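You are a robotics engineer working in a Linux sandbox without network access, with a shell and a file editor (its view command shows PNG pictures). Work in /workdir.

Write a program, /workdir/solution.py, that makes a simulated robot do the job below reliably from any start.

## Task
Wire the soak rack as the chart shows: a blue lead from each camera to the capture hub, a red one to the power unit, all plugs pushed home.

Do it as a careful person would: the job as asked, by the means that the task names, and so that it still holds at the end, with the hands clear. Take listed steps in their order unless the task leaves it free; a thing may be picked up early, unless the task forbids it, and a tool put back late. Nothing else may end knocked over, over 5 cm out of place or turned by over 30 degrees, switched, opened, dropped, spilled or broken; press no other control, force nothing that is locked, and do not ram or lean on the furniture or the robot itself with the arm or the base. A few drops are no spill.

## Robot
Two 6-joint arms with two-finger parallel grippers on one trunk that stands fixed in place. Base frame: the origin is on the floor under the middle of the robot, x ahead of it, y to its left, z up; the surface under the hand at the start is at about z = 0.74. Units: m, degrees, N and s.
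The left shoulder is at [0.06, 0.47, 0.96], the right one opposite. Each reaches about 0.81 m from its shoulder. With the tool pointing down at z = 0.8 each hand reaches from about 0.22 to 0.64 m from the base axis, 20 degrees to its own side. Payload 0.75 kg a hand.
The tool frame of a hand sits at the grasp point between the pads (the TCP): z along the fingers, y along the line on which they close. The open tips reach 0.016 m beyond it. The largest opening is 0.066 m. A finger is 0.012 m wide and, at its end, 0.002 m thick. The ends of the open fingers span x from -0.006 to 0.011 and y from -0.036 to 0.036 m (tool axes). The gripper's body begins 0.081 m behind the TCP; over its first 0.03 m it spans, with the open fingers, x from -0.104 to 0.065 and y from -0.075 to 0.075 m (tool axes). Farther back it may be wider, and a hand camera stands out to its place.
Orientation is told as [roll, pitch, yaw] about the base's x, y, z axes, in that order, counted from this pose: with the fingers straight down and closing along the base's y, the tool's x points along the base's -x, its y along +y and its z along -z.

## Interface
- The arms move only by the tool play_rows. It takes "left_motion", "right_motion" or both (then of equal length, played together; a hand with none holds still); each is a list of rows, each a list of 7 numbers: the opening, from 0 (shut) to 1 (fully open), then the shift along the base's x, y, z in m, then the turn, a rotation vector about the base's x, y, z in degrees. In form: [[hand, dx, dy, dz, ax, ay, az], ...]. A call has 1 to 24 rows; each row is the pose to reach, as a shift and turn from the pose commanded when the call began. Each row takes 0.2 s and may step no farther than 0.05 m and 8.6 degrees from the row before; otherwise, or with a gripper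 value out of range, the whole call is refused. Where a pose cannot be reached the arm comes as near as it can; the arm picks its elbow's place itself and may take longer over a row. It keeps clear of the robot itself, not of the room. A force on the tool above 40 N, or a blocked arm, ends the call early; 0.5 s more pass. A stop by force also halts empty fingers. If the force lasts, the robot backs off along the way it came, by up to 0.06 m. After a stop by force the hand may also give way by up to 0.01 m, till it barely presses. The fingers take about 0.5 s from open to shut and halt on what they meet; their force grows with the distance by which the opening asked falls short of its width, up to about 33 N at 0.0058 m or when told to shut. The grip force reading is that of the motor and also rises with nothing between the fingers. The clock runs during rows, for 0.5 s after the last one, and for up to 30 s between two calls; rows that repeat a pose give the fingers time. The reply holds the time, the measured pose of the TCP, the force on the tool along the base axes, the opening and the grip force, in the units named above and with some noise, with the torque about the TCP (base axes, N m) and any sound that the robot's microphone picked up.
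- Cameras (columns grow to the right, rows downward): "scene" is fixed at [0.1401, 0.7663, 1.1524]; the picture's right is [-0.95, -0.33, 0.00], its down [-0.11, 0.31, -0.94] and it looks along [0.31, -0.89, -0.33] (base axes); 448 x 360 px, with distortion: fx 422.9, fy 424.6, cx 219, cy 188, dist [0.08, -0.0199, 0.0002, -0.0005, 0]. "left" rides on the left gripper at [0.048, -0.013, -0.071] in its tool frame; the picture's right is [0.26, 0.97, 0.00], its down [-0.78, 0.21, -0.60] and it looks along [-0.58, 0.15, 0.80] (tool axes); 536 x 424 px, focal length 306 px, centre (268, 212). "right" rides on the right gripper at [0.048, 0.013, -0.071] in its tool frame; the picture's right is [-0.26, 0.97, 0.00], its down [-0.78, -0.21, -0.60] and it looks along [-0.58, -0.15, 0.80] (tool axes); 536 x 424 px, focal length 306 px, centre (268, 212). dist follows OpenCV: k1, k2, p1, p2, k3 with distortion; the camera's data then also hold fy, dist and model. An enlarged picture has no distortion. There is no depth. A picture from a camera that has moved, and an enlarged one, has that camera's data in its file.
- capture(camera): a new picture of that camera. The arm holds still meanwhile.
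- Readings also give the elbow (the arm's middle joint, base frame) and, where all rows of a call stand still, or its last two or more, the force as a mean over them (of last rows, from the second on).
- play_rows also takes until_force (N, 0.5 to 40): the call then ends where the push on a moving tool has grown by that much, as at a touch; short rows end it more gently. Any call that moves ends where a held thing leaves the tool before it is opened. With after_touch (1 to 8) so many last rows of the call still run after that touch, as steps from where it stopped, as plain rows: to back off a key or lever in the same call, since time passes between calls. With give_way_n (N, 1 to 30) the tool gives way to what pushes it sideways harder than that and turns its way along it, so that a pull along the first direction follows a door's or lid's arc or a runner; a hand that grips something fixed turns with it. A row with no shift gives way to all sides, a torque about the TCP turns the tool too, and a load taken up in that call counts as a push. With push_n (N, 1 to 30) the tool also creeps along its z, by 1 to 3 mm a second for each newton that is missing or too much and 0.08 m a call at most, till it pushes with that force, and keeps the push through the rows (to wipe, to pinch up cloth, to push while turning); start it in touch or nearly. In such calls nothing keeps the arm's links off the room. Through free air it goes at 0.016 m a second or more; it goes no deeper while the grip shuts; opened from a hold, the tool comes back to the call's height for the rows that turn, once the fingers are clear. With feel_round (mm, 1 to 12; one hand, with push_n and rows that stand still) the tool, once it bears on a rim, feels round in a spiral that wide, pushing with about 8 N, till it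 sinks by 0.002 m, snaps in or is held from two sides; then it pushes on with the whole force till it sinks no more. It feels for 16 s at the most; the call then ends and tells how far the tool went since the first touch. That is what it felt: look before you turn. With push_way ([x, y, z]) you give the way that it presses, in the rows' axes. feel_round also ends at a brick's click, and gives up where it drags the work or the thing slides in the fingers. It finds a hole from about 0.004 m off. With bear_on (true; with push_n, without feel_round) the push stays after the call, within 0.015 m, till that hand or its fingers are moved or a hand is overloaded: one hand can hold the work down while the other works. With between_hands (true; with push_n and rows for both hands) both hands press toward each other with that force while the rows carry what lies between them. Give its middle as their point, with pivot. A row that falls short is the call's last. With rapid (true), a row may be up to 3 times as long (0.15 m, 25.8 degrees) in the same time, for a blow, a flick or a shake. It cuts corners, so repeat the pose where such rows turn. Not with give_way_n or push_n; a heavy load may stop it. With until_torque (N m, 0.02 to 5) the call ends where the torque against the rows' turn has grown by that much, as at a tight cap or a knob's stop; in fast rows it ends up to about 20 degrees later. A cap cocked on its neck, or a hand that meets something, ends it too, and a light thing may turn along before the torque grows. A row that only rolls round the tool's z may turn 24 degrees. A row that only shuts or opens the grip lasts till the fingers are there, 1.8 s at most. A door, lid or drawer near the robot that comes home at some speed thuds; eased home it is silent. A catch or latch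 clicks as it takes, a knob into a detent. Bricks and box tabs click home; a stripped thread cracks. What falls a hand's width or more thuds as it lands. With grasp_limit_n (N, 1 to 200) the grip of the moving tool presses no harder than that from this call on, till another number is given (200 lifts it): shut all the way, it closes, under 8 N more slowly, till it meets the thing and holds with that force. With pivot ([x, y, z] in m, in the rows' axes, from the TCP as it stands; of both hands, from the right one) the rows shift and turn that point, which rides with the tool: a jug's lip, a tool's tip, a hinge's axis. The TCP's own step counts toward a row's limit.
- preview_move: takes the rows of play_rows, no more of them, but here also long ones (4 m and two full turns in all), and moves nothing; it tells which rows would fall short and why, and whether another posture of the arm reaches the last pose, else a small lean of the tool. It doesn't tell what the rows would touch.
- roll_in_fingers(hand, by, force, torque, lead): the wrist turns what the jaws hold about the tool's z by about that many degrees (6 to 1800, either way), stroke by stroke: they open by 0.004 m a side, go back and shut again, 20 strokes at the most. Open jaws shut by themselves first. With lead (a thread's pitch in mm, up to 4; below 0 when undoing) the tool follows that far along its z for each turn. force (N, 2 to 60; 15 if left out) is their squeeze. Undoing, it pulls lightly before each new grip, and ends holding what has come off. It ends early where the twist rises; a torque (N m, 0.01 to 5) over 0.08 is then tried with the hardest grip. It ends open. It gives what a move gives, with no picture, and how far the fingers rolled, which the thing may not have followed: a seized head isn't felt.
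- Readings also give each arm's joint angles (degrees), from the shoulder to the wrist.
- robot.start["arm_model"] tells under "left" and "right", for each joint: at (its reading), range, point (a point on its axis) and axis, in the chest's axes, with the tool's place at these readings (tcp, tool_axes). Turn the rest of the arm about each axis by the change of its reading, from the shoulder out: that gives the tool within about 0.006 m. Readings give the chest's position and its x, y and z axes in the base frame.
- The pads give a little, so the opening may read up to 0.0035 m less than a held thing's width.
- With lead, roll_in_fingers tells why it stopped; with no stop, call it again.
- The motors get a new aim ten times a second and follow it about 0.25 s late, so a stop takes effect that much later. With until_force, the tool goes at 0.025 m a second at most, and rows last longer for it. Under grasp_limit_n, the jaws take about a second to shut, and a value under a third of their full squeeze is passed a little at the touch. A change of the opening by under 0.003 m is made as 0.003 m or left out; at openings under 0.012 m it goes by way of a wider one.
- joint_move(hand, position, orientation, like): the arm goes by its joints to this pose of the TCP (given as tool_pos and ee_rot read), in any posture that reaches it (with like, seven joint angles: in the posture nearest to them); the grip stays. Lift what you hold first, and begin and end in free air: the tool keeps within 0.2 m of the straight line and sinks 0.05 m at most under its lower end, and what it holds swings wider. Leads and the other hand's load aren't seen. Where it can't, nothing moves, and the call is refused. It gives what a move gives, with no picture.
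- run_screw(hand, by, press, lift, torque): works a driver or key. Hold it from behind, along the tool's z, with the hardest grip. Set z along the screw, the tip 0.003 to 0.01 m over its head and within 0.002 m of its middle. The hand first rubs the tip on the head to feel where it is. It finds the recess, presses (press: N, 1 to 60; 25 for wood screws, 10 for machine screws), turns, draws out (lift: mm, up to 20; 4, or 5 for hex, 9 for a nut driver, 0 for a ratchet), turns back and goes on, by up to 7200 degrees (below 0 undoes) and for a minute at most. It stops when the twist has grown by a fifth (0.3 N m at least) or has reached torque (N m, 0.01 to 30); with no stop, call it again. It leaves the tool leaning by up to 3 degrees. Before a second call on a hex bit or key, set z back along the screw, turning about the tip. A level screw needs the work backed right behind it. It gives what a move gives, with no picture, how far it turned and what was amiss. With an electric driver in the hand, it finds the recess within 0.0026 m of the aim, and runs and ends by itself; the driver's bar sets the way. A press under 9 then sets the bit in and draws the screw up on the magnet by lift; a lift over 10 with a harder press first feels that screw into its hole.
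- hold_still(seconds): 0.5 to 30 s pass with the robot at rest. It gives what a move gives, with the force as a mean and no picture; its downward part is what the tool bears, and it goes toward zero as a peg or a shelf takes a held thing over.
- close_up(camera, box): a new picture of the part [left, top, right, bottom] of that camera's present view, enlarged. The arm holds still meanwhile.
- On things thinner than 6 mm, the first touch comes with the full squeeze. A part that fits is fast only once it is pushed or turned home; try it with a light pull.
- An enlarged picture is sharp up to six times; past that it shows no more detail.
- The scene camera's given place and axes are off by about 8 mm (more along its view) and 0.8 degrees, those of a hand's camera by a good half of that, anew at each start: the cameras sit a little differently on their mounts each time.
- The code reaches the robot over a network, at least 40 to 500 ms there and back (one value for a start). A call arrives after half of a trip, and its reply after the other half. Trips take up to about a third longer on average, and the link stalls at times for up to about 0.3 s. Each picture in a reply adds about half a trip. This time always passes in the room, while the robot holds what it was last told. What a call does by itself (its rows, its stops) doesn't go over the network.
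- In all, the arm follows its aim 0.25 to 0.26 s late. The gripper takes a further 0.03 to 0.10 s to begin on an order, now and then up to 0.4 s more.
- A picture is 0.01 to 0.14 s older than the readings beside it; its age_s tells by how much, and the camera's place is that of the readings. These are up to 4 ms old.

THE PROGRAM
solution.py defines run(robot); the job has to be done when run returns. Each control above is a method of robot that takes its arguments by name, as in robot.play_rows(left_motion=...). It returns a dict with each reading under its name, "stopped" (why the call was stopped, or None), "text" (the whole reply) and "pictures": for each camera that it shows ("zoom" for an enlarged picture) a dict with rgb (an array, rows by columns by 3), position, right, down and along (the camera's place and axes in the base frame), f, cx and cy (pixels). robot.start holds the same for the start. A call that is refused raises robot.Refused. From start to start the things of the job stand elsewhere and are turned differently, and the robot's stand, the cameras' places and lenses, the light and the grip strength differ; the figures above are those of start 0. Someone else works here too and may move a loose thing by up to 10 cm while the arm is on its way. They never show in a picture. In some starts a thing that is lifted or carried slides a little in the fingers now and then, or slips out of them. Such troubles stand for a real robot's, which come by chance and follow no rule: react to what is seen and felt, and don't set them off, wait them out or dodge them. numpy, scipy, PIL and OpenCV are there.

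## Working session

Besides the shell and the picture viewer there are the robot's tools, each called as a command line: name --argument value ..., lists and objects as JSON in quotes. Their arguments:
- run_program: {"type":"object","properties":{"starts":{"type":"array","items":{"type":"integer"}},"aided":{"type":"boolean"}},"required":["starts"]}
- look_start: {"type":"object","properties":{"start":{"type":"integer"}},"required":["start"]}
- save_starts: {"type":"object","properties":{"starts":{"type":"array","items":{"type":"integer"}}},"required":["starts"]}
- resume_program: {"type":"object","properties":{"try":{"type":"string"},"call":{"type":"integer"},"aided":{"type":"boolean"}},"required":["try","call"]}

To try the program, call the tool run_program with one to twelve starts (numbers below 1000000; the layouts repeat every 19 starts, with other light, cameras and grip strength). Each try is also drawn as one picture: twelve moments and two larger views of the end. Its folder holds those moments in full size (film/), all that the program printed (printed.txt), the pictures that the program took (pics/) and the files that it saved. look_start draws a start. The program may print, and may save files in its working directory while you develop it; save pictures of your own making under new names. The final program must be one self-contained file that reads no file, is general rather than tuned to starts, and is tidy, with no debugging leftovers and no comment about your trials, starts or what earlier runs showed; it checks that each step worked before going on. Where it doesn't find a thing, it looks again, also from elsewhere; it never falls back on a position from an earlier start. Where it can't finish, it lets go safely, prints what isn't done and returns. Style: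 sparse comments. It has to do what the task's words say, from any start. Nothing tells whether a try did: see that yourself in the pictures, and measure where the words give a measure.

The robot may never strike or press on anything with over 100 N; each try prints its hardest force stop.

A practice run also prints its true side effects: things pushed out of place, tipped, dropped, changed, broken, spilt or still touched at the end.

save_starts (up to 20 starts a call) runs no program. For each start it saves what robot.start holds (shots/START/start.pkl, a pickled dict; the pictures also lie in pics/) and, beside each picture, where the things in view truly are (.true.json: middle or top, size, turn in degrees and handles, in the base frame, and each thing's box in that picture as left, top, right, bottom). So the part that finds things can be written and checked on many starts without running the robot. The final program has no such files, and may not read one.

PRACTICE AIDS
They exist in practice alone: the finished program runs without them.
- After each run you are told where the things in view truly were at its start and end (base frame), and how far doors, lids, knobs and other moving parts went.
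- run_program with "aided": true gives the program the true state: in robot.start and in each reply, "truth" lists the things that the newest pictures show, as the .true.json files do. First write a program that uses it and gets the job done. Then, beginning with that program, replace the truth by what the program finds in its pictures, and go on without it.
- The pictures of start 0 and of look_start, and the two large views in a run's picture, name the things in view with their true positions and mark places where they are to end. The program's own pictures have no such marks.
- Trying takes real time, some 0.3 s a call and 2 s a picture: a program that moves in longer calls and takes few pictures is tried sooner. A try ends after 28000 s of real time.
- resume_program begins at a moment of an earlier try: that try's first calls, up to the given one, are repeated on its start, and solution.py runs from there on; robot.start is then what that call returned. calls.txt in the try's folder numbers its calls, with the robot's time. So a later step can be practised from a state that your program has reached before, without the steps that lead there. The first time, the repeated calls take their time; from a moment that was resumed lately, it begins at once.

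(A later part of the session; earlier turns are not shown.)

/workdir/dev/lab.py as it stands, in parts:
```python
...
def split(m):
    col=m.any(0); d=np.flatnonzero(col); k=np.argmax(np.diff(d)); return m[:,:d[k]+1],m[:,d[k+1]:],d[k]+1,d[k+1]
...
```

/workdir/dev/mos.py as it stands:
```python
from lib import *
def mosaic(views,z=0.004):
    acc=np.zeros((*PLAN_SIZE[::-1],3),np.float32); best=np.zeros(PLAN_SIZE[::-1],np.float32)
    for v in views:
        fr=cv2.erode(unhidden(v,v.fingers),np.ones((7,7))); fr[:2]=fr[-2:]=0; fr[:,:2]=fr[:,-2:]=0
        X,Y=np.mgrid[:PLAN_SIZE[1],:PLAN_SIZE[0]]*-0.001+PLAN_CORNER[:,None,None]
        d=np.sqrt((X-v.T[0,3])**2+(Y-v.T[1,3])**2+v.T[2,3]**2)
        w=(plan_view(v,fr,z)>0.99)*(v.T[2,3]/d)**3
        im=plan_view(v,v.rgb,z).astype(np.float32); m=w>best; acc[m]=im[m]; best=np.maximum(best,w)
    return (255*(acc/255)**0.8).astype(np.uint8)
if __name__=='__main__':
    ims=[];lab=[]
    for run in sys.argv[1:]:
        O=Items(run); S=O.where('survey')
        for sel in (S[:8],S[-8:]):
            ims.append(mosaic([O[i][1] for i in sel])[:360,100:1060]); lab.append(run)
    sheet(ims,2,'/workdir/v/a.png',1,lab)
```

run_program --starts '[299,284,297,300,301,302,303,304,305,318,329,331]'

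```text
start 299: the program ran to its end; ended at 1853 s after 1178 calls; force stops 0; side effects: none; picture: runs/054_start299/film.png
truly, at the start (base frame, m): data lead middle [0.379, 0.209, 0.742]; data plug middle [0.492, 0.236, 0.745], turned -88.0 degrees; data plug middle [0.493, 0.188, 0.745], turned -88.0 degrees; data lead middle [0.31, 0.084, 0.742]; data plug middle [0.388, 0.167, 0.745], turned -67.0 degrees; data plug middle [0.42, 0.128, 0.745], turned -59.0 degrees; data lead middle [0.309, 0.056, 0.745]; data plug middle [0.427, 0.07, 0.745], turned -96.0 degrees; data plug middle [0.417, 0.022, 0.745], turned -93.0 degrees; data lead middle [0.335, -0.049, 0.742]; data plug middle [0.446, -0.014, 0.745], turned -84.0 degrees; data plug middle [0.45, -0.062, 0.745], turned -84.0 degrees; power lead middle [0.373, -0.123, 0.742]; power plug middle [0.488, -0.136, 0.746], turned -108.0 degrees; power plug middle [0.473, -0.182, 0.746], turned -108.0 degrees; power lead middle [0.263, -0.199, 0.742]
truly, at the end (base frame, m): data lead middle [0.408, 0.059, 0.756]; data plug middle [0.519, 0.113, 0.772], turned -90.0 degrees; data plug middle [0.519, 0.012, 0.772], turned -90.0 degrees; data lead middle [0.425, 0.064, 0.756]; data plug middle [0.519, 0.181, 0.772], turned -90.0 degrees; data plug middle [0.519, -0.058, 0.772], turned -90.0 degrees; data lead middle [0.434, 0.008, 0.755]; data plug middle [0.519, 0.147, 0.772], turned -90.0 degrees; data plug middle [0.519, -0.128, 0.772], turned -90.0 degrees; data lead middle [0.435, -0.059, 0.754]; data plug middle [0.519, 0.079, 0.772], turned -90.0 degrees; power lead middle [0.434, -0.162, 0.755]; power plug middle [0.519, -0.022, 0.772], turned -90.0 degrees; power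 lead middle [0.433, -0.228, 0.756]; power plug middle [0.519, -0.092, 0.772], turned -90.0 degrees; power plug middle [0.519, -0.367, 0.772], turned -90.0 degrees
All the plugs are home.

start 284: the program ran to its end; ended at 1995 s after 1233 calls; force stops 0; side effects: none; picture: runs/054_start284/film.png
truly, at the start (base frame, m): data lead middle [0.303, 0.303, 0.742]; data plug middle [0.417, 0.281, 0.745], turned -113.0 degrees; data plug middle [0.398, 0.237, 0.745], turned -113.0 degrees; data lead middle [0.275, 0.188, 0.742]; data plug middle [0.391, 0.183, 0.745], turned -104.0 degrees; data plug middle [0.379, 0.137, 0.745], turned -104.0 degrees; data lead middle [0.367, 0.11, 0.742]; data plug middle [0.482, 0.138, 0.745], turned -117.0 degrees; data plug middle [0.46, 0.095, 0.745], turned -117.0 degrees; data lead middle [0.365, 0.029, 0.742]; data plug middle [0.482, 0.053, 0.745], turned -86.0 degrees; data plug middle [0.476, 0.006, 0.745], turned -89.0 degrees; power lead middle [0.36, -0.047, 0.742]; power plug middle [0.477, -0.057, 0.746], turned -105.0 degrees; power plug middle [0.461, -0.102, 0.746], turned -110.0 degrees; power lead middle [0.325, -0.213, 0.742]
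truly, at the end (base frame, m): data lead middle [0.408, 0.109, 0.756]; data plug middle [0.519, 0.163, 0.772], turned -90.0 degrees; data plug middle [0.519, 0.062, 0.772], turned -90.0 degrees; data lead middle [0.426, 0.115, 0.757]; data plug middle [0.519, 0.231, 0.772], turned -90.0 degrees; data plug middle [0.519, -0.008, 0.772], turned -90.0 degrees; data lead middle [0.449, 0.046, 0.756]; data plug middle [0.519, 0.197, 0.772], turned -90.0 degrees; data plug middle [0.519, -0.078, 0.772], turned -90.0 degrees; data lead middle [0.439, -0.011, 0.754]; data plug middle [0.519, 0.129, 0.772], turned -90.0 degrees; data plug middle [0.519, -0.148, 0.772], turned -90.0 degrees; power lead middle [0.433, -0.11, 0.754]; power plug middle [0.519, 0.028, 0.772], turned -89.0 degrees; power plug middle [0.519, -0.249, 0.772], turned -90.0 degrees; power lead middle [0.434, -0.178, 0.755]
Trouble with the blue plug for camera C: it cannot be laid there
All the plugs are home.

start 297: the program ran to its end; ended at 2013 s after 1171 calls; force stops 1, the hardest at 40 N; side effects: none; picture: runs/054_start297/film.png
truly, at the start (base frame, m): data lead middle [0.324, 0.334, 0.743]; data plug middle [0.432, 0.375, 0.745], turned -82.0 degrees; data plug middle [0.44, 0.328, 0.745], turned -82.0 degrees; data lead middle [0.296, 0.289, 0.743]; data plug middle [0.407, 0.245, 0.745], turned -116.0 degrees; data plug middle [0.375, 0.21, 0.745], turned -125.0 degrees; data lead middle [0.339, 0.186, 0.742]; data plug middle [0.447, 0.144, 0.745], turned -123.0 degrees; data plug middle [0.421, 0.104, 0.745], turned -123.0 degrees; data lead middle [0.339, 0.047, 0.742]; data plug middle [0.455, 0.057, 0.745], turned -97.0 degrees; data plug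 middle [0.449, 0.009, 0.745], turned -97.0 degrees; power lead middle [0.355, -0.024, 0.742]; power plug middle [0.472, -0.031, 0.746], turned -105.0 degrees; power plug middle [0.459, -0.077, 0.746], turned -105.0 degrees; power lead middle [0.319, -0.21, 0.742]
truly, at the end (base frame, m): data lead middle [0.419, 0.174, 0.761]; data plug middle [0.519, 0.213, 0.772], turned -90.0 degrees; data plug middle [0.519, 0.112, 0.772], turned -90.0 degrees; data lead middle [0.439, 0.151, 0.76]; data plug middle [0.519, 0.281, 0.772], turned -90.0 degrees; data plug middle [0.519, 0.042, 0.772], turned -90.0 degrees; data lead middle [0.437, 0.112, 0.755]; data plug middle [0.519, 0.247, 0.772], turned -90.0 degrees; data plug middle [0.519, -0.028, 0.772], turned -90.0 degrees; data lead middle [0.435, 0.04, 0.753]; data plug middle [0.519, 0.179, 0.772], turned -90.0 degrees; data plug middle [0.519, -0.098, 0.772], turned -90.0 degrees; power lead middle [0.435, -0.059, 0.754]; power plug middle [0.519, 0.078, 0.772], turned -90.0 degrees; power plug middle [0.519, -0.199, 0.772], turned -90.0 degrees; power lead middle [0.434, -0.129, 0.756]
All the plugs are home.

start 300: the program ran to its end; ended at 2034 s after 1147 calls; force stops 3, the hardest at 40 N; side effects: none; picture: runs/054_start300/film.png
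truly, at the start (base frame, m): data lead middle [0.316, 0.289, 0.742]; data plug middle [0.421, 0.34, 0.745], turned -74.0 degrees; data plug middle [0.431, 0.294, 0.745], turned -83.0 degrees; data lead middle [0.3, 0.239, 0.743]; data plug middle [0.415, 0.241, 0.745], turned -99.0 degrees; data plug middle [0.408, 0.193, 0.745], turned -98.0 degrees; data lead middle [0.349, 0.153, 0.742]; data plug middle [0.466, 0.152, 0.745], turned -102.0 degrees; data plug middle [0.455, 0.105, 0.745], turned -102.0 degrees; data lead middle [0.335, 0.008, 0.742]; data plug middle [0.439, 0.061, 0.745], turned -75.0 degrees; data plug middle [0.451, 0.014, 0.745], turned -75.0 degrees; power lead middle [0.32, -0.101, 0.742]; power plug middle [0.413, -0.034, 0.746], turned -66.0 degrees; power plug middle [0.435, -0.076, 0.746], turned -66.0 degrees; power lead middle [0.315, -0.149, 0.744]
truly, at the end (base frame, m): data lead middle [0.408, 0.159, 0.756]; data plug middle [0.519, 0.213, 0.772], turned -90.0 degrees; data plug middle [0.519, 0.112, 0.772], turned -90.0 degrees; data lead middle [0.424, 0.163, 0.756]; data plug middle [0.519, 0.281, 0.772], turned -90.0 degrees; data plug middle [0.519, 0.042, 0.772], turned -90.0 degrees; data lead middle [0.434, 0.111, 0.756]; data plug middle [0.519, 0.247, 0.772], turned -89.0 degrees; data plug middle [0.519, -0.028, 0.772], turned -90.0 degrees; data lead middle [0.435, 0.041, 0.754]; data plug middle [0.519, 0.179, 0.772], turned -90.0 degrees; power lead middle [0.435, -0.063, 0.755]; power plug middle [0.519, 0.078, 0.772], turned -90.0 degrees; power plug middle [0.519, -0.199, 0.772], turned -90.0 degrees; power lead middle [0.433, -0.128, 0.756]; power plug middle [0.519, 0.009, 0.771], turned -91.0 degrees
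All the plugs are home.

start 301: the program ran to its end; ended at 1758 s after 1083 calls; force stops 3, the hardest at 40 N; side effects: none; picture: runs/054_start301/film.png
truly, at the start (base frame, m): data lead middle [0.366, 0.392, 0.742]; data plug middle [0.482, 0.39, 0.745], turned -103.0 degrees; data plug middle [0.472, 0.343, 0.745], turned -103.0 degrees; data lead middle [0.309, 0.214, 0.742]; data plug middle [0.412, 0.268, 0.745], turned -74.0 degrees; data plug middle [0.425, 0.221, 0.745], turned -74.0 degrees; data lead middle [0.341, 0.143, 0.742]; data plug middle [0.451, 0.181, 0.745], turned -83.0 degrees; data plug middle [0.457, 0.133, 0.745], turned -83.0 degrees; data lead middle [0.309, 0.027, 0.742]; data plug middle [0.422, 0.057, 0.745], turned -87.0 degrees; data plug middle [0.424, 0.009, 0.745], turned -87.0 degrees; power lead middle [0.359, -0.067, 0.742]; power plug middle [0.471, -0.035, 0.746], turned -86.0 degrees; power plug middle [0.475, -0.083, 0.746], turned -86.0 degrees; power lead middle [0.289, -0.162, 0.742]
truly, at the end (base frame, m): data lead middle [0.408, 0.159, 0.756]; data plug middle [0.519, 0.213, 0.772], turned -90.0 degrees; data plug middle [0.519, 0.112, 0.772], turned -90.0 degrees; data lead middle [0.424, 0.162, 0.756]; data plug middle [0.519, 0.281, 0.772], turned -90.0 degrees; data plug middle [0.519, 0.042, 0.772], turned -90.0 degrees; data lead middle [0.435, 0.112, 0.757]; data plug middle [0.519, 0.247, 0.772], turned -90.0 degrees; data plug middle [0.519, -0.028, 0.772], turned -90.0 degrees; data lead middle [0.436, 0.041, 0.754]; data plug middle [0.519, 0.179, 0.772], turned -90.0 degrees; data plug middle [0.519, -0.098, 0.772], turned -90.0 degrees; power lead middle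 [0.434, -0.06, 0.755]; power plug middle [0.519, 0.078, 0.772], turned -90.0 degrees; power plug middle [0.519, -0.199, 0.772], turned -90.0 degrees; power lead middle [0.434, -0.13, 0.754]
Trouble with the red plug for power unit port 4: it is not right home
All the plugs are home.

start 302: the program ran to its end; ended at 2261 s after 1339 calls; force stops 0; side effects: none; picture: runs/054_start302/film.png
truly, at the start (base frame, m): data lead middle [0.362, 0.377, 0.742]; data plug middle [0.477, 0.357, 0.745], turned -112.0 degrees; data plug middle [0.459, 0.313, 0.745], turned -112.0 degrees; data lead middle [0.273, 0.139, 0.742]; data plug middle [0.38, 0.184, 0.745], turned -79.0 degrees; data plug middle [0.389, 0.137, 0.745], turned -79.0 degrees; data lead middle [0.368, 0.164, 0.743]; data plug middle [0.483, 0.179, 0.745], turned -98.0 degrees; data plug middle [0.476, 0.132, 0.745], turned -98.0 degrees; data lead middle [0.31, 0.041, 0.742]; data plug middle [0.425, 0.064, 0.745], turned -91.0 degrees; data plug middle [0.424, 0.016, 0.745], turned -91.0 degrees; power lead middle [0.333, -0.024, 0.742]; power plug middle [0.45, -0.026, 0.746], turned -103.0 degrees; power plug middle [0.439, -0.073, 0.746], turned -103.0 degrees; power lead middle [0.333, -0.13, 0.742]
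truly, at the end (base frame, m): data lead middle [0.408, 0.161, 0.757]; data plug middle [0.519, 0.213, 0.772], turned -90.0 degrees; data plug middle [0.519, 0.112, 0.772], turned -90.0 degrees; data lead middle [0.455, 0.105, 0.759]; data plug middle [0.519, 0.247, 0.772], turned -90.0 degrees; data plug middle [0.519, -0.028, 0.772], turned -90.0 degrees; data lead middle [0.424, 0.16, 0.754]; data plug middle [0.519, 0.281, 0.772], turned -90.0 degrees; data plug middle [0.519, 0.042, 0.772], turned -90.0 degrees; data lead middle [0.436, 0.042, 0.754]; data plug middle [0.519, 0.179, 0.772], turned -90.0 degrees; data plug middle [0.519, -0.098, 0.772], turned -90.0 degrees; power lead middle [0.435, -0.059, 0.753]; power plug middle [0.519, 0.078, 0.772], turned -90.0 degrees; power plug middle [0.519, -0.199, 0.772], turned -90.0 degrees; power lead middle [0.435, -0.12, 0.757]
All the plugs are home.

start 303: the program ran to its end; ended at 2026 s after 1235 calls; force stops 1, the hardest at 40 N; side effects: none; picture: runs/054_start303/film.png
truly, at the start (base frame, m): data lead middle [0.303, 0.303, 0.742]; data plug middle [0.417, 0.281, 0.745], turned -113.0 degrees; data plug middle [0.398, 0.237, 0.745], turned -113.0 degrees; data lead middle [0.275, 0.188, 0.742]; data plug middle [0.391, 0.183, 0.745], turned -104.0 degrees; data plug middle [0.379, 0.137, 0.745], turned -104.0 degrees; data lead middle [0.367, 0.11, 0.742]; data plug middle [0.482, 0.138, 0.745], turned -117.0 degrees; data plug middle [0.46, 0.095, 0.745], turned -117.0 degrees; data lead middle [0.365, 0.029, 0.742]; data plug middle [0.482, 0.053, 0.745], turned -86.0 degrees; data plug middle [0.476, 0.006, 0.745], turned -89.0 degrees; power lead middle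 [0.36, -0.047, 0.742]; power plug middle [0.461, -0.102, 0.746], turned -110.0 degrees; power lead middle [0.325, -0.213, 0.742]; power plug middle [0.437, -0.178, 0.746], turned -83.0 degrees
truly, at the end (base frame, m): data lead middle [0.408, 0.109, 0.756]; data plug middle [0.519, 0.163, 0.772], turned -90.0 degrees; data plug middle [0.519, 0.062, 0.772], turned -90.0 degrees; data lead middle [0.426, 0.115, 0.757]; data plug middle [0.519, 0.231, 0.772], turned -89.0 degrees; data plug middle [0.519, -0.008, 0.772], turned -90.0 degrees; data lead middle [0.443, 0.051, 0.756]; data plug middle [0.519, 0.197, 0.772], turned -90.0 degrees; data plug middle [0.519, -0.078, 0.772], turned -90.0 degrees; data lead middle [0.435, -0.009, 0.754]; data plug middle [0.519, 0.129, 0.772], turned -90.0 degrees; data plug middle [0.519, -0.148, 0.772], turned -90.0 degrees; power lead middle [0.435, -0.109, 0.755]; power plug middle [0.519, 0.028, 0.772], turned -90.0 degrees; power plug middle [0.519, -0.249, 0.772], turned -90.0 degrees; power lead middle [0.433, -0.179, 0.755]
Trouble with the red plug for camera A: it is not right home
Trouble with the red plug for camera A: the left arm fell short
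All the plugs are home.

start 304: the program ran to its end; ended at 1762 s after 1116 calls; force stops 1, the hardest at 40 N; side effects: none; picture: runs/054_start304/film.png
truly, at the start (base frame, m): data lead middle [0.278, 0.262, 0.742]; data plug middle [0.39, 0.294, 0.745], turned -85.0 degrees; data plug middle [0.393, 0.246, 0.745], turned -86.0 degrees; data lead middle [0.304, 0.198, 0.743]; data plug middle [0.42, 0.201, 0.745], turned -100.0 degrees; data plug middle [0.412, 0.154, 0.745], turned -101.0 degrees; data lead middle [0.298, 0.092, 0.742]; data plug middle [0.414, 0.105, 0.745], turned -96.0 degrees; data plug middle [0.409, 0.057, 0.745], turned -96.0 degrees; data lead middle [0.352, -0.014, 0.742]; data plug middle [0.464, 0.018, 0.745], turned -86.0 degrees; data plug middle [0.467, -0.03, 0.745], turned -86.0 degrees; power lead middle [0.311, -0.1, 0.742]; power plug middle [0.426, -0.081, 0.746], turned -92.0 degrees; power plug middle [0.424, -0.128, 0.746], turned -92.0 degrees; power lead middle [0.289, -0.199, 0.742]
truly, at the end (base frame, m): data lead middle [0.408, 0.11, 0.756]; data plug middle [0.519, 0.163, 0.772], turned -90.0 degrees; data plug middle [0.519, 0.062, 0.772], turned -90.0 degrees; data lead middle [0.426, 0.116, 0.756]; data plug middle [0.519, 0.231, 0.772], turned -90.0 degrees; data plug middle [0.519, -0.008, 0.772], turned -90.0 degrees; data lead middle [0.435, 0.061, 0.755]; data plug middle [0.519, 0.197, 0.772], turned -90.0 degrees; data plug middle [0.519, -0.078, 0.772], turned -90.0 degrees; data lead middle [0.435, -0.008, 0.753]; data plug middle [0.519, 0.129, 0.772], turned -90.0 degrees; data plug middle [0.519, -0.148, 0.772], turned -90.0 degrees; power lead middle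 [0.436, -0.108, 0.754]; power plug middle [0.519, 0.028, 0.772], turned -90.0 degrees; power plug middle [0.519, -0.249, 0.772], turned -90.0 degrees; power lead middle [0.434, -0.178, 0.755]
All the plugs are home.

start 305: the program ran to its end; ended at 1725 s after 1133 calls; force stops 1, the hardest at 40 N; side effects: none; picture: runs/054_start305/film.png
truly, at the start (base frame, m): data lead middle [0.308, 0.276, 0.742]; data plug middle [0.397, 0.351, 0.745], turned -62.0 degrees; data plug middle [0.419, 0.308, 0.745], turned -62.0 degrees; data lead middle [0.307, 0.203, 0.744]; data plug middle [0.42, 0.239, 0.745], turned -80.0 degrees; data plug middle [0.42, 0.194, 0.745], turned -84.0 degrees; data lead middle [0.336, 0.153, 0.743]; data plug middle [0.453, 0.15, 0.745], turned -101.0 degrees; data plug middle [0.44, 0.103, 0.745], turned -104.0 degrees; data lead middle [0.345, 0.025, 0.742]; data plug middle [0.457, 0.055, 0.745], turned -87.0 degrees; data plug middle [0.46, 0.007, 0.745], turned -87.0 degrees; power lead middle [0.307, -0.053, 0.742]; power plug middle [0.422, -0.035, 0.746], turned -93.0 degrees; power plug middle [0.419, -0.083, 0.746], turned -93.0 degrees; power lead middle [0.366, -0.118, 0.742]
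truly, at the end (base frame, m): data lead middle [0.408, 0.159, 0.756]; data plug middle [0.519, 0.213, 0.772], turned -90.0 degrees; data plug middle [0.519, 0.112, 0.772], turned -90.0 degrees; data lead middle [0.424, 0.162, 0.756]; data plug middle [0.519, 0.281, 0.772], turned -90.0 degrees; data plug middle [0.519, 0.042, 0.772], turned -90.0 degrees; data lead middle [0.434, 0.112, 0.756]; data plug middle [0.519, 0.247, 0.772], turned -90.0 degrees; data plug middle [0.519, -0.028, 0.772], turned -90.0 degrees; data lead middle [0.436, 0.043, 0.754]; data plug middle [0.519, 0.179, 0.772], turned -90.0 degrees; power lead middle [0.434, -0.059, 0.754]; power plug middle [0.519, 0.078, 0.772], turned -89.0 degrees; power plug middle [0.519, -0.199, 0.772], turned -90.0 degrees; power lead middle [0.434, -0.133, 0.756]; power plug middle [0.519, 0.008, 0.772], turned -90.0 degrees
All the plugs are home.

start 318: the program ran to its end; ended at 1755 s after 1136 calls; force stops 0; side effects: none; picture: runs/054_start318/film.png
truly, at the start (base frame, m): data lead middle [0.379, 0.209, 0.742]; data plug middle [0.493, 0.188, 0.745], turned -88.0 degrees; data lead middle [0.31, 0.084, 0.742]; data plug middle [0.388, 0.167, 0.745], turned -67.0 degrees; data plug middle [0.42, 0.128, 0.745], turned -59.0 degrees; data lead middle [0.309, 0.056, 0.745]; data plug middle [0.427, 0.07, 0.745], turned -96.0 degrees; data plug middle [0.417, 0.022, 0.745], turned -93.0 degrees; data lead middle [0.335, -0.049, 0.742]; data plug middle [0.446, -0.014, 0.745], turned -84.0 degrees; data plug middle [0.45, -0.062, 0.745], turned -84.0 degrees; power lead middle [0.373, -0.123, 0.742]; power plug middle [0.488, -0.136, 0.746], turned -108.0 degrees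; power plug middle [0.473, -0.182, 0.746], turned -108.0 degrees; power lead middle [0.263, -0.199, 0.742]; power plug middle [0.374, -0.165, 0.746], turned -87.0 degrees
truly, at the end (base frame, m): data lead middle [0.408, 0.059, 0.756]; data plug middle [0.519, 0.113, 0.772], turned -90.0 degrees; data plug middle [0.519, 0.012, 0.772], turned -90.0 degrees; data lead middle [0.424, 0.063, 0.756]; data plug middle [0.519, 0.181, 0.772], turned -90.0 degrees; data plug middle [0.519, -0.058, 0.772], turned -90.0 degrees; data lead middle [0.434, 0.007, 0.756]; data plug middle [0.519, 0.147, 0.772], turned -90.0 degrees; data plug middle [0.519, -0.128, 0.772], turned -90.0 degrees; data lead middle [0.435, -0.059, 0.754]; data plug middle [0.519, 0.079, 0.772], turned -90.0 degrees; data plug middle [0.519, -0.198, 0.772], turned -90.0 degrees; power lead middle [0.434, -0.162, 0.755]; power plug middle [0.519, -0.022, 0.772], turned -90.0 degrees; power plug middle [0.519, -0.299, 0.772], turned -90.0 degrees; power lead middle [0.434, -0.228, 0.756]
All the plugs are home.

start 329: the program ran to its end; ended at 1845 s after 1146 calls; force stops 2, the hardest at 40 N; side effects: none; picture: runs/054_start329/film.png
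truly, at the start (base frame, m): data lead middle [0.388, 0.276, 0.744]; data plug middle [0.492, 0.328, 0.745], turned -74.0 degrees; data plug middle [0.504, 0.281, 0.745], turned -76.0 degrees; data lead middle [0.359, 0.248, 0.742]; data plug middle [0.47, 0.213, 0.745], turned -117.0 degrees; data plug middle [0.445, 0.171, 0.745], turned -115.0 degrees; data lead middle [0.297, 0.057, 0.743]; data plug middle [0.4, 0.113, 0.745], turned -73.0 degrees; data plug middle [0.412, 0.066, 0.745], turned -71.0 degrees; data lead middle [0.367, 0.025, 0.744]; data plug middle [0.484, 0.047, 0.745], turned -91.0 degrees; data plug middle [0.478, 0.0, 0.745], turned -96.0 degrees; power lead middle [0.36, -0.046, 0.745]; power plug middle [0.473, -0.067, 0.746], turned -112.0 degrees; power plug middle [0.457, -0.112, 0.746], turned -113.0 degrees; power lead middle [0.273, -0.163, 0.742]
truly, at the end (base frame, m): data lead middle [0.408, 0.109, 0.756]; data plug middle [0.519, 0.163, 0.772], turned -90.0 degrees; data plug middle [0.519, 0.062, 0.772], turned -90.0 degrees; data lead middle [0.427, 0.117, 0.757]; data plug middle [0.519, 0.231, 0.772], turned -90.0 degrees; data plug middle [0.519, -0.008, 0.772], turned -90.0 degrees; data lead middle [0.438, 0.06, 0.753]; data plug middle [0.519, 0.197, 0.772], turned -90.0 degrees; data plug middle [0.519, -0.078, 0.772], turned -90.0 degrees; data lead middle [0.448, -0.017, 0.755]; data plug middle [0.519, 0.129, 0.772], turned -90.0 degrees; power lead middle [0.462, -0.088, 0.764]; power plug middle [0.519, 0.028, 0.772], turned -89.0 degrees; power lead middle [0.434, -0.179, 0.756]; power plug middle [0.519, -0.042, 0.772], turned -90.0 degrees; power plug middle [0.519, -0.317, 0.772], turned -91.0 degrees
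Trouble with the blue plug for hub port 1: it is not right home
All the plugs are home.

start 331: the program ran to its end; ended at 2389 s after 1396 calls; force stops 2, the hardest at 40 N; side effects: none; picture: runs/054_start331/film.png
truly, at the start (base frame, m): data lead middle [0.338, 0.394, 0.742]; data plug middle [0.453, 0.372, 0.745], turned -113.0 degrees; data plug middle [0.434, 0.328, 0.745], turned -113.0 degrees; data lead middle [0.36, 0.221, 0.742]; data plug middle [0.469, 0.261, 0.745], turned -82.0 degrees; data plug middle [0.476, 0.213, 0.745], turned -82.0 degrees; data lead middle [0.355, 0.148, 0.742]; data plug middle [0.47, 0.167, 0.745], turned -93.0 degrees; data plug middle [0.468, 0.119, 0.745], turned -93.0 degrees; data lead middle [0.321, 0.075, 0.742]; data plug middle [0.437, 0.08, 0.745], turned -99.0 degrees; data plug middle [0.429, 0.033, 0.745], turned -99.0 degrees; power lead middle [0.353, -0.101, 0.742]; power plug middle [0.451, -0.038, 0.746], turned -73.0 degrees; power plug middle [0.468, -0.082, 0.746], turned -70.0 degrees; power lead middle [0.342, -0.121, 0.745]
truly, at the end (base frame, m): data lead middle [0.408, 0.159, 0.756]; data plug middle [0.519, 0.213, 0.772], turned -90.0 degrees; data plug middle [0.519, 0.112, 0.772], turned -90.0 degrees; data lead middle [0.424, 0.163, 0.755]; data plug middle [0.519, 0.281, 0.772], turned -90.0 degrees; data plug middle [0.519, 0.042, 0.772], turned -90.0 degrees; data lead middle [0.435, 0.113, 0.756]; data plug middle [0.519, 0.247, 0.772], turned -90.0 degrees; data plug middle [0.519, -0.028, 0.772], turned -90.0 degrees; data lead middle [0.437, 0.042, 0.754]; data plug middle [0.519, 0.179, 0.772], turned -90.0 degrees; data plug middle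 [0.519, -0.098, 0.772], turned -90.0 degrees; power lead middle [0.435, -0.061, 0.753]; power plug middle [0.519, 0.078, 0.772], turned -90.0 degrees; power plug middle [0.519, -0.199, 0.772], turned -91.0 degrees; power lead middle [0.434, -0.128, 0.754]
Trouble with the red plug for camera D: it could not be made out in the fingers
All the plugs are home.
```

save_starts --starts '[299,284,297,300,301,302,303,304,305,318,329,331]'

```text
shots/299: start.pkl, pics/000_scene.true.json, pics/000_right.true.json, pics/000_left.true.json
shots/284: start.pkl, pics/000_scene.true.json, pics/000_right.true.json, pics/000_left.true.json
shots/297: start.pkl, pics/000_scene.true.json, pics/000_right.true.json, pics/000_left.true.json
shots/300: start.pkl, pics/000_scene.true.json, pics/000_right.true.json, pics/000_left.true.json
shots/301: start.pkl, pics/000_scene.true.json, pics/000_right.true.json, pics/000_left.true.json
shots/302: start.pkl, pics/000_scene.true.json, pics/000_right.true.json, pics/000_left.true.json
shots/303: start.pkl, pics/000_scene.true.json, pics/000_right.true.json, pics/000_left.true.json
shots/304: start.pkl, pics/000_scene.true.json, pics/000_right.true.json, pics/000_left.true.json
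shots/305: start.pkl, pics/000_scene.true.json, pics/000_right.true.json, pics/000_left.true.json
shots/318: start.pkl, pics/000_scene.true.json, pics/000_right.true.json, pics/000_left.true.json
shots/329: start.pkl, pics/000_scene.true.json, pics/000_right.true.json, pics/000_left.true.json
shots/331: start.pkl, pics/000_scene.true.json, pics/000_right.true.json, pics/000_left.true.json
```

```bash
cd /workdir/dev; cat endmos.py; ls ../runs | tail -14
```

```text
"""End mosaics of clean-build runs: recalibrates offline from the saved pictures."""
from mos import *
import json,os,re
from multiprocessing import Pool
def picture(f):
    d=json.load(open(f[:-4]+'.json')); d['rgb']=cv2.imread(f)[...,::-1].copy(); return d
def one(run):
    n=run.split('start')[1]
    start=pickle.load(open(f'/workdir/shots/{n}/start.pkl','rb')); views=[]
    for side,sign in (('left',1),('right',-1)):
        F=sorted(glob.glob(f'/workdir/runs/{run}/pics/*_{side}.png'),key=lambda f:int(os.path.basename(f).split('_')[0]))[1:]
        m=Model(start,side); rest=np.radians(start[f'{side}_joint angles'])[JOINTS]
        def qq(p): return m.solve(camera_pose(p)@inverse(m.mount),m.solve(camera_pose(p)@inverse(m.mount),rest,m.read)[0],m.read)[0]
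        k=next(k for k,f in enumerate(F) if m.find_bench(picture(f),qq(picture(f))))
        for f in F[k:k+12]+F[-12:]:
            p=picture(f); v=m.view(p,qq(p))
            if f in F[-6:]:
                v.tool=v.T@inverse(m.lens()); fi=FINGER+[0,0.033,0]
                v.fingers=[apply(v.tool,fi*[1,s,1]) for s in (1,-1)]; views.append((side,v))
    a=mosaic([v for s,v in views if s=='right'])[110:400,460:940]
    b=mosaic([v for s,v in views if s=='left'])[110:400,220:700]
    return a,b
if __name__=='__main__':
    runs=sys.argv[1:]
    with Pool(4) as P: R=P.map(one,runs)
    sheet([r[0] for r in R],3,'/workdir/v/a.png',1.3,runs)
    sheet([r[1] for r in R],3,'/workdir/v/b.png',1.3,runs)
051_start295
051_start296
054_start284
054_start297
054_start299
054_start300
054_start301
054_start302
054_start303
054_start304
054_start305
054_start318
054_start329
054_start331
```

```bash
cd /workdir/dev; OMP_NUM_THREADS=1 python3 endmos.py $(cd ../runs; ls -d 054_*)
```

```text
(no output)
```

View /workdir/v/a.png

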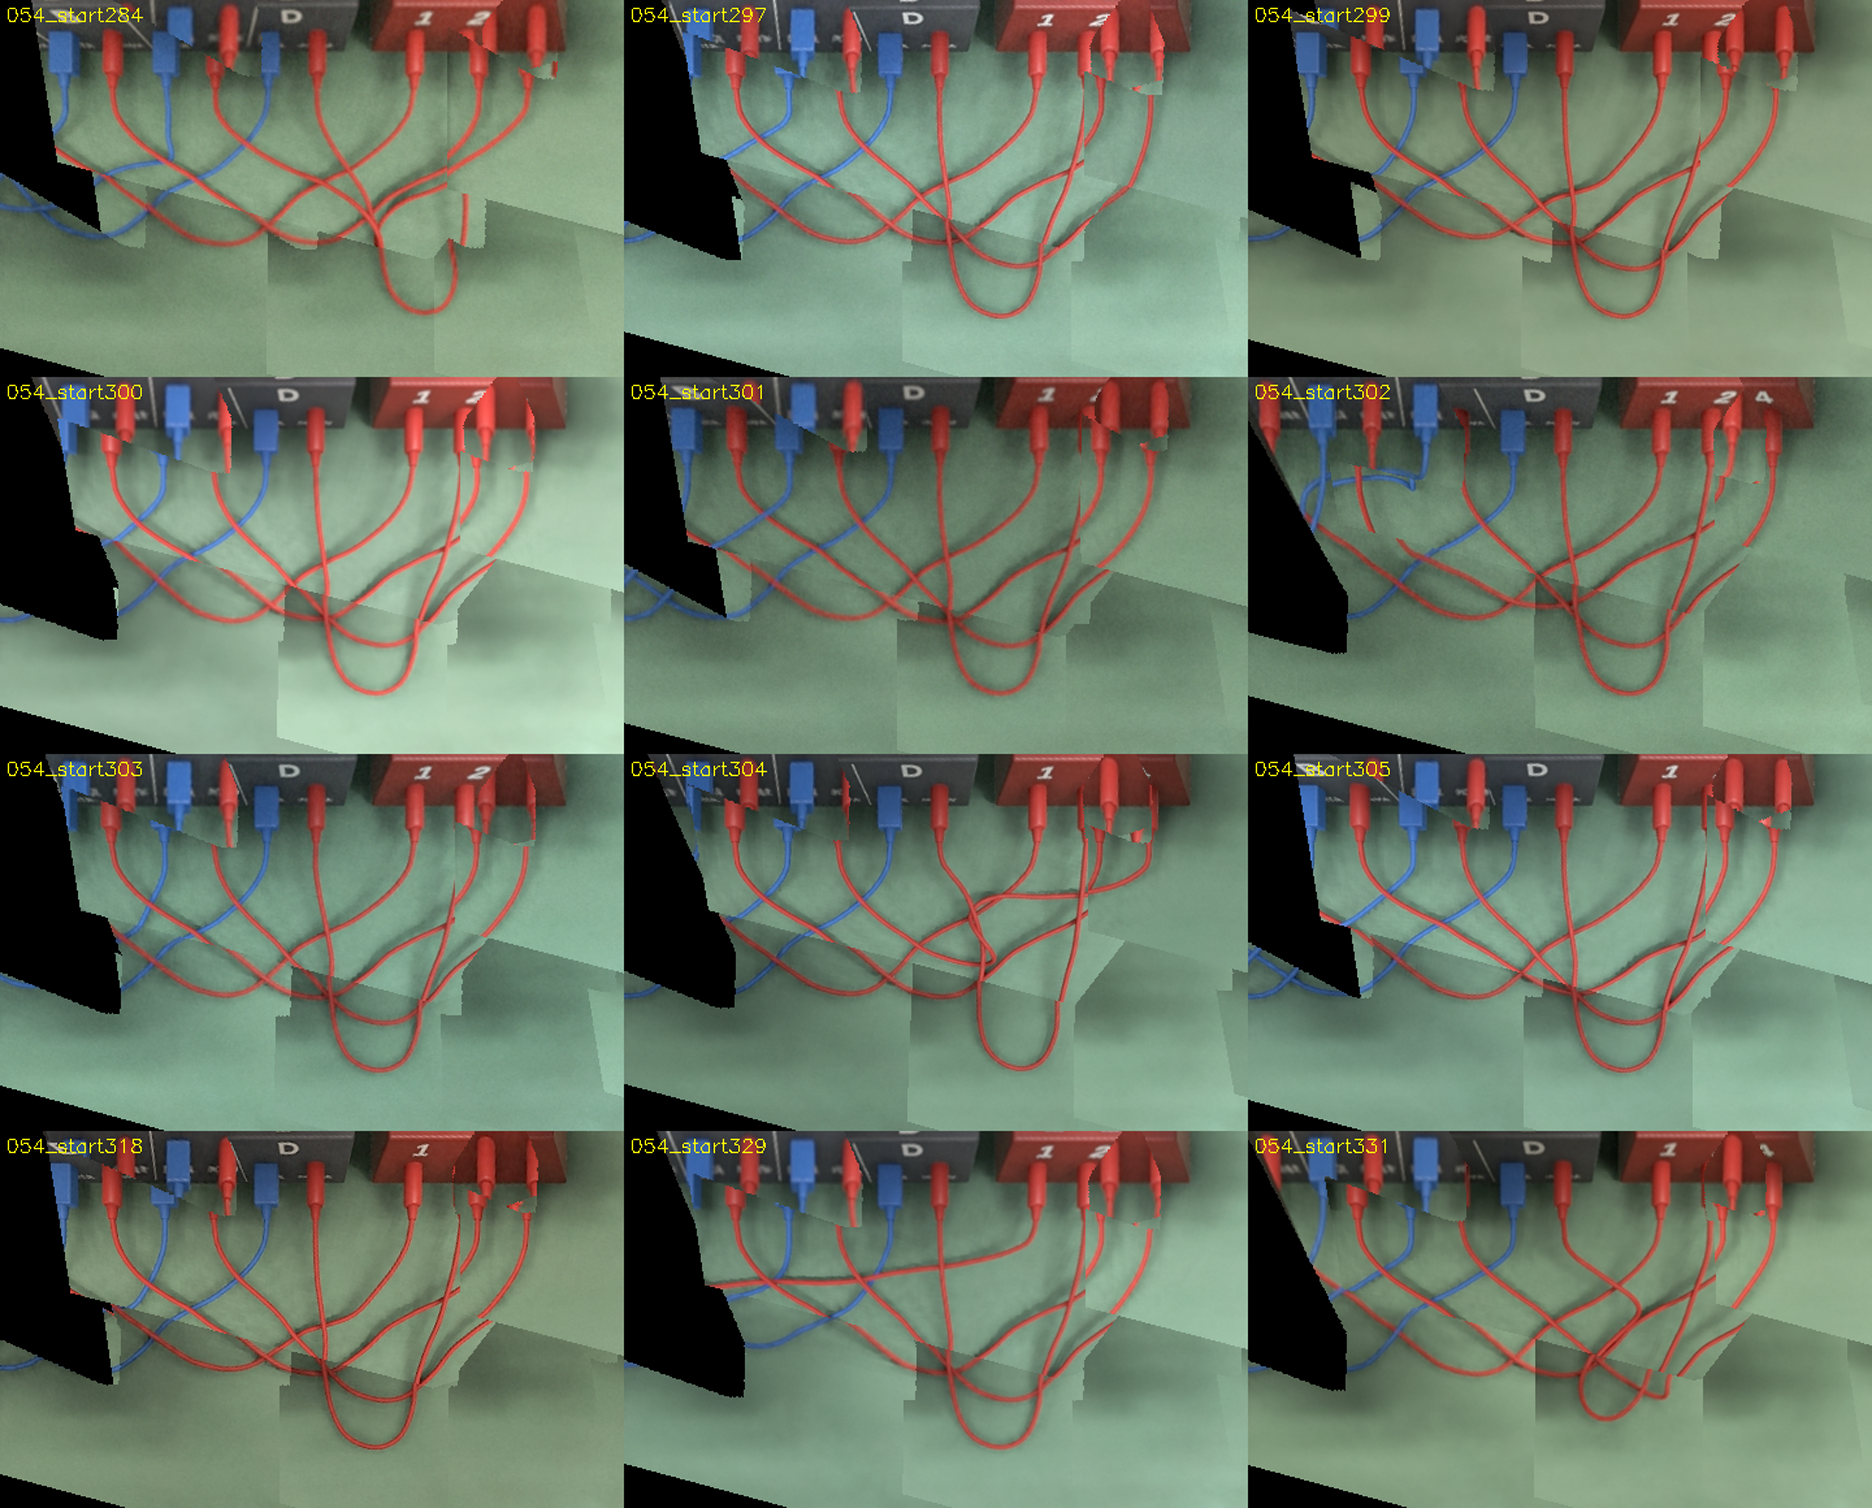

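View /workdir/v/b.png

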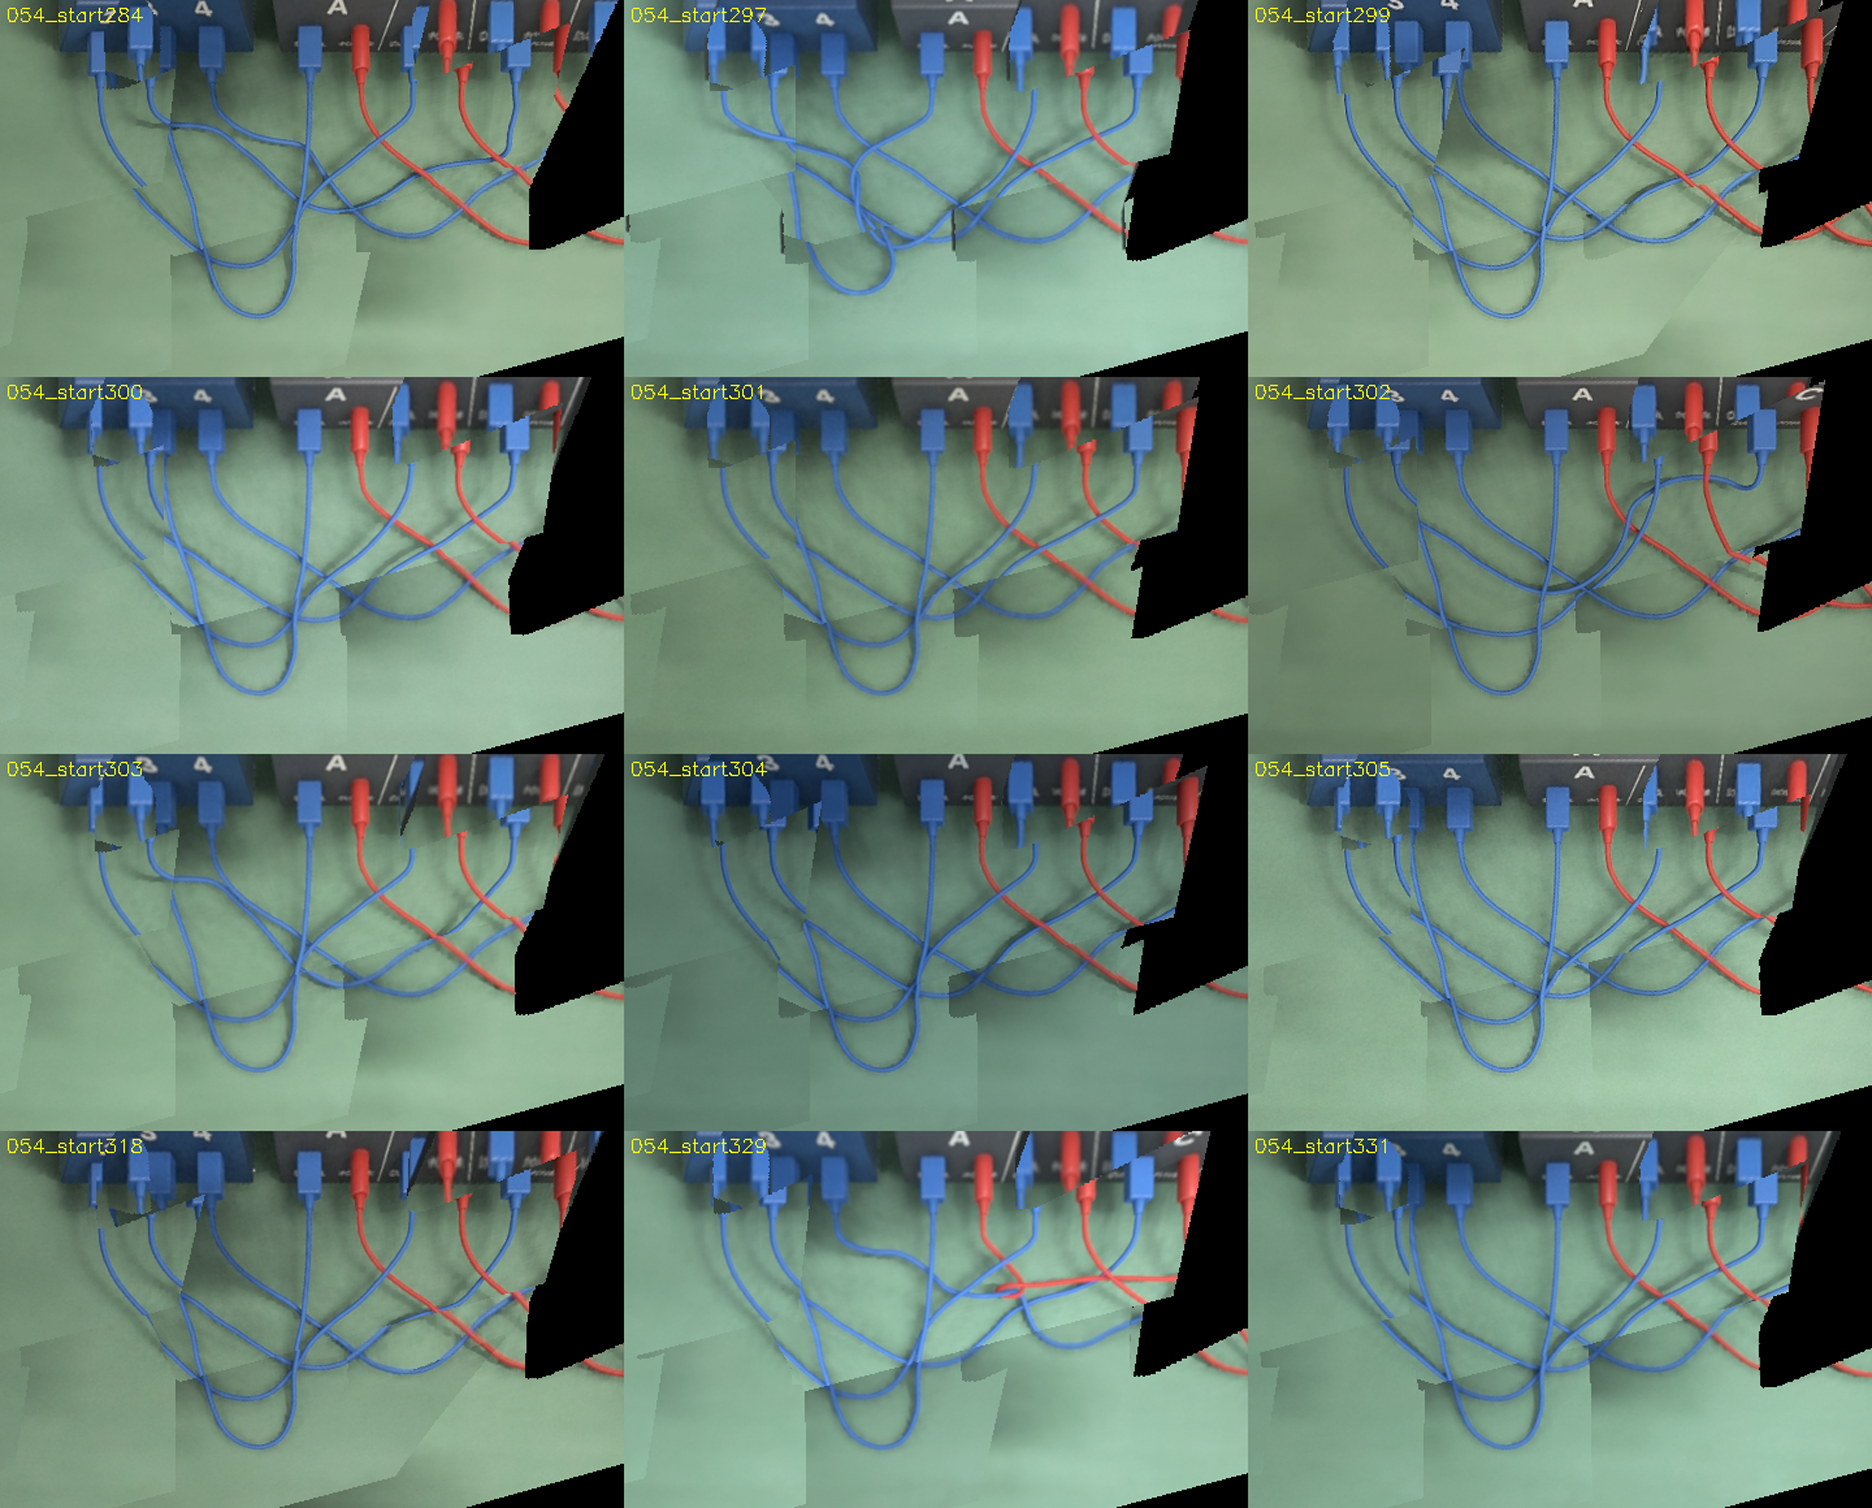

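```bash
cd /workdir/dev; cat > t80.py <<'E'
import glob,os,sys,cv2,numpy as np
rows=[]
for run in sys.argv[1:]:
    F=sorted(glob.glob(f'/workdir/runs/{run}/pics/*_right.png'),key=lambda f:int(os.path.basename(f).split('_')[0]))[-6:]
    ims=[cv2.imread(f) for f in (F[3],F[4],F[5])]
    ims=[cv2.resize(i,None,fx=1.2,fy=1.2,interpolation=cv2.INTER_CUBIC) for i in ims]
    cv2.putText(ims[0],run,(5,20),0,0.6,(0,255,255),1)
    rows.append(np.hstack(ims))
cv2.imwrite('/workdir/v/a.png',np.vstack(rows))
E
python3 t80.py 054_start284 054_start304 054_start331
```

```text
(no output)
```

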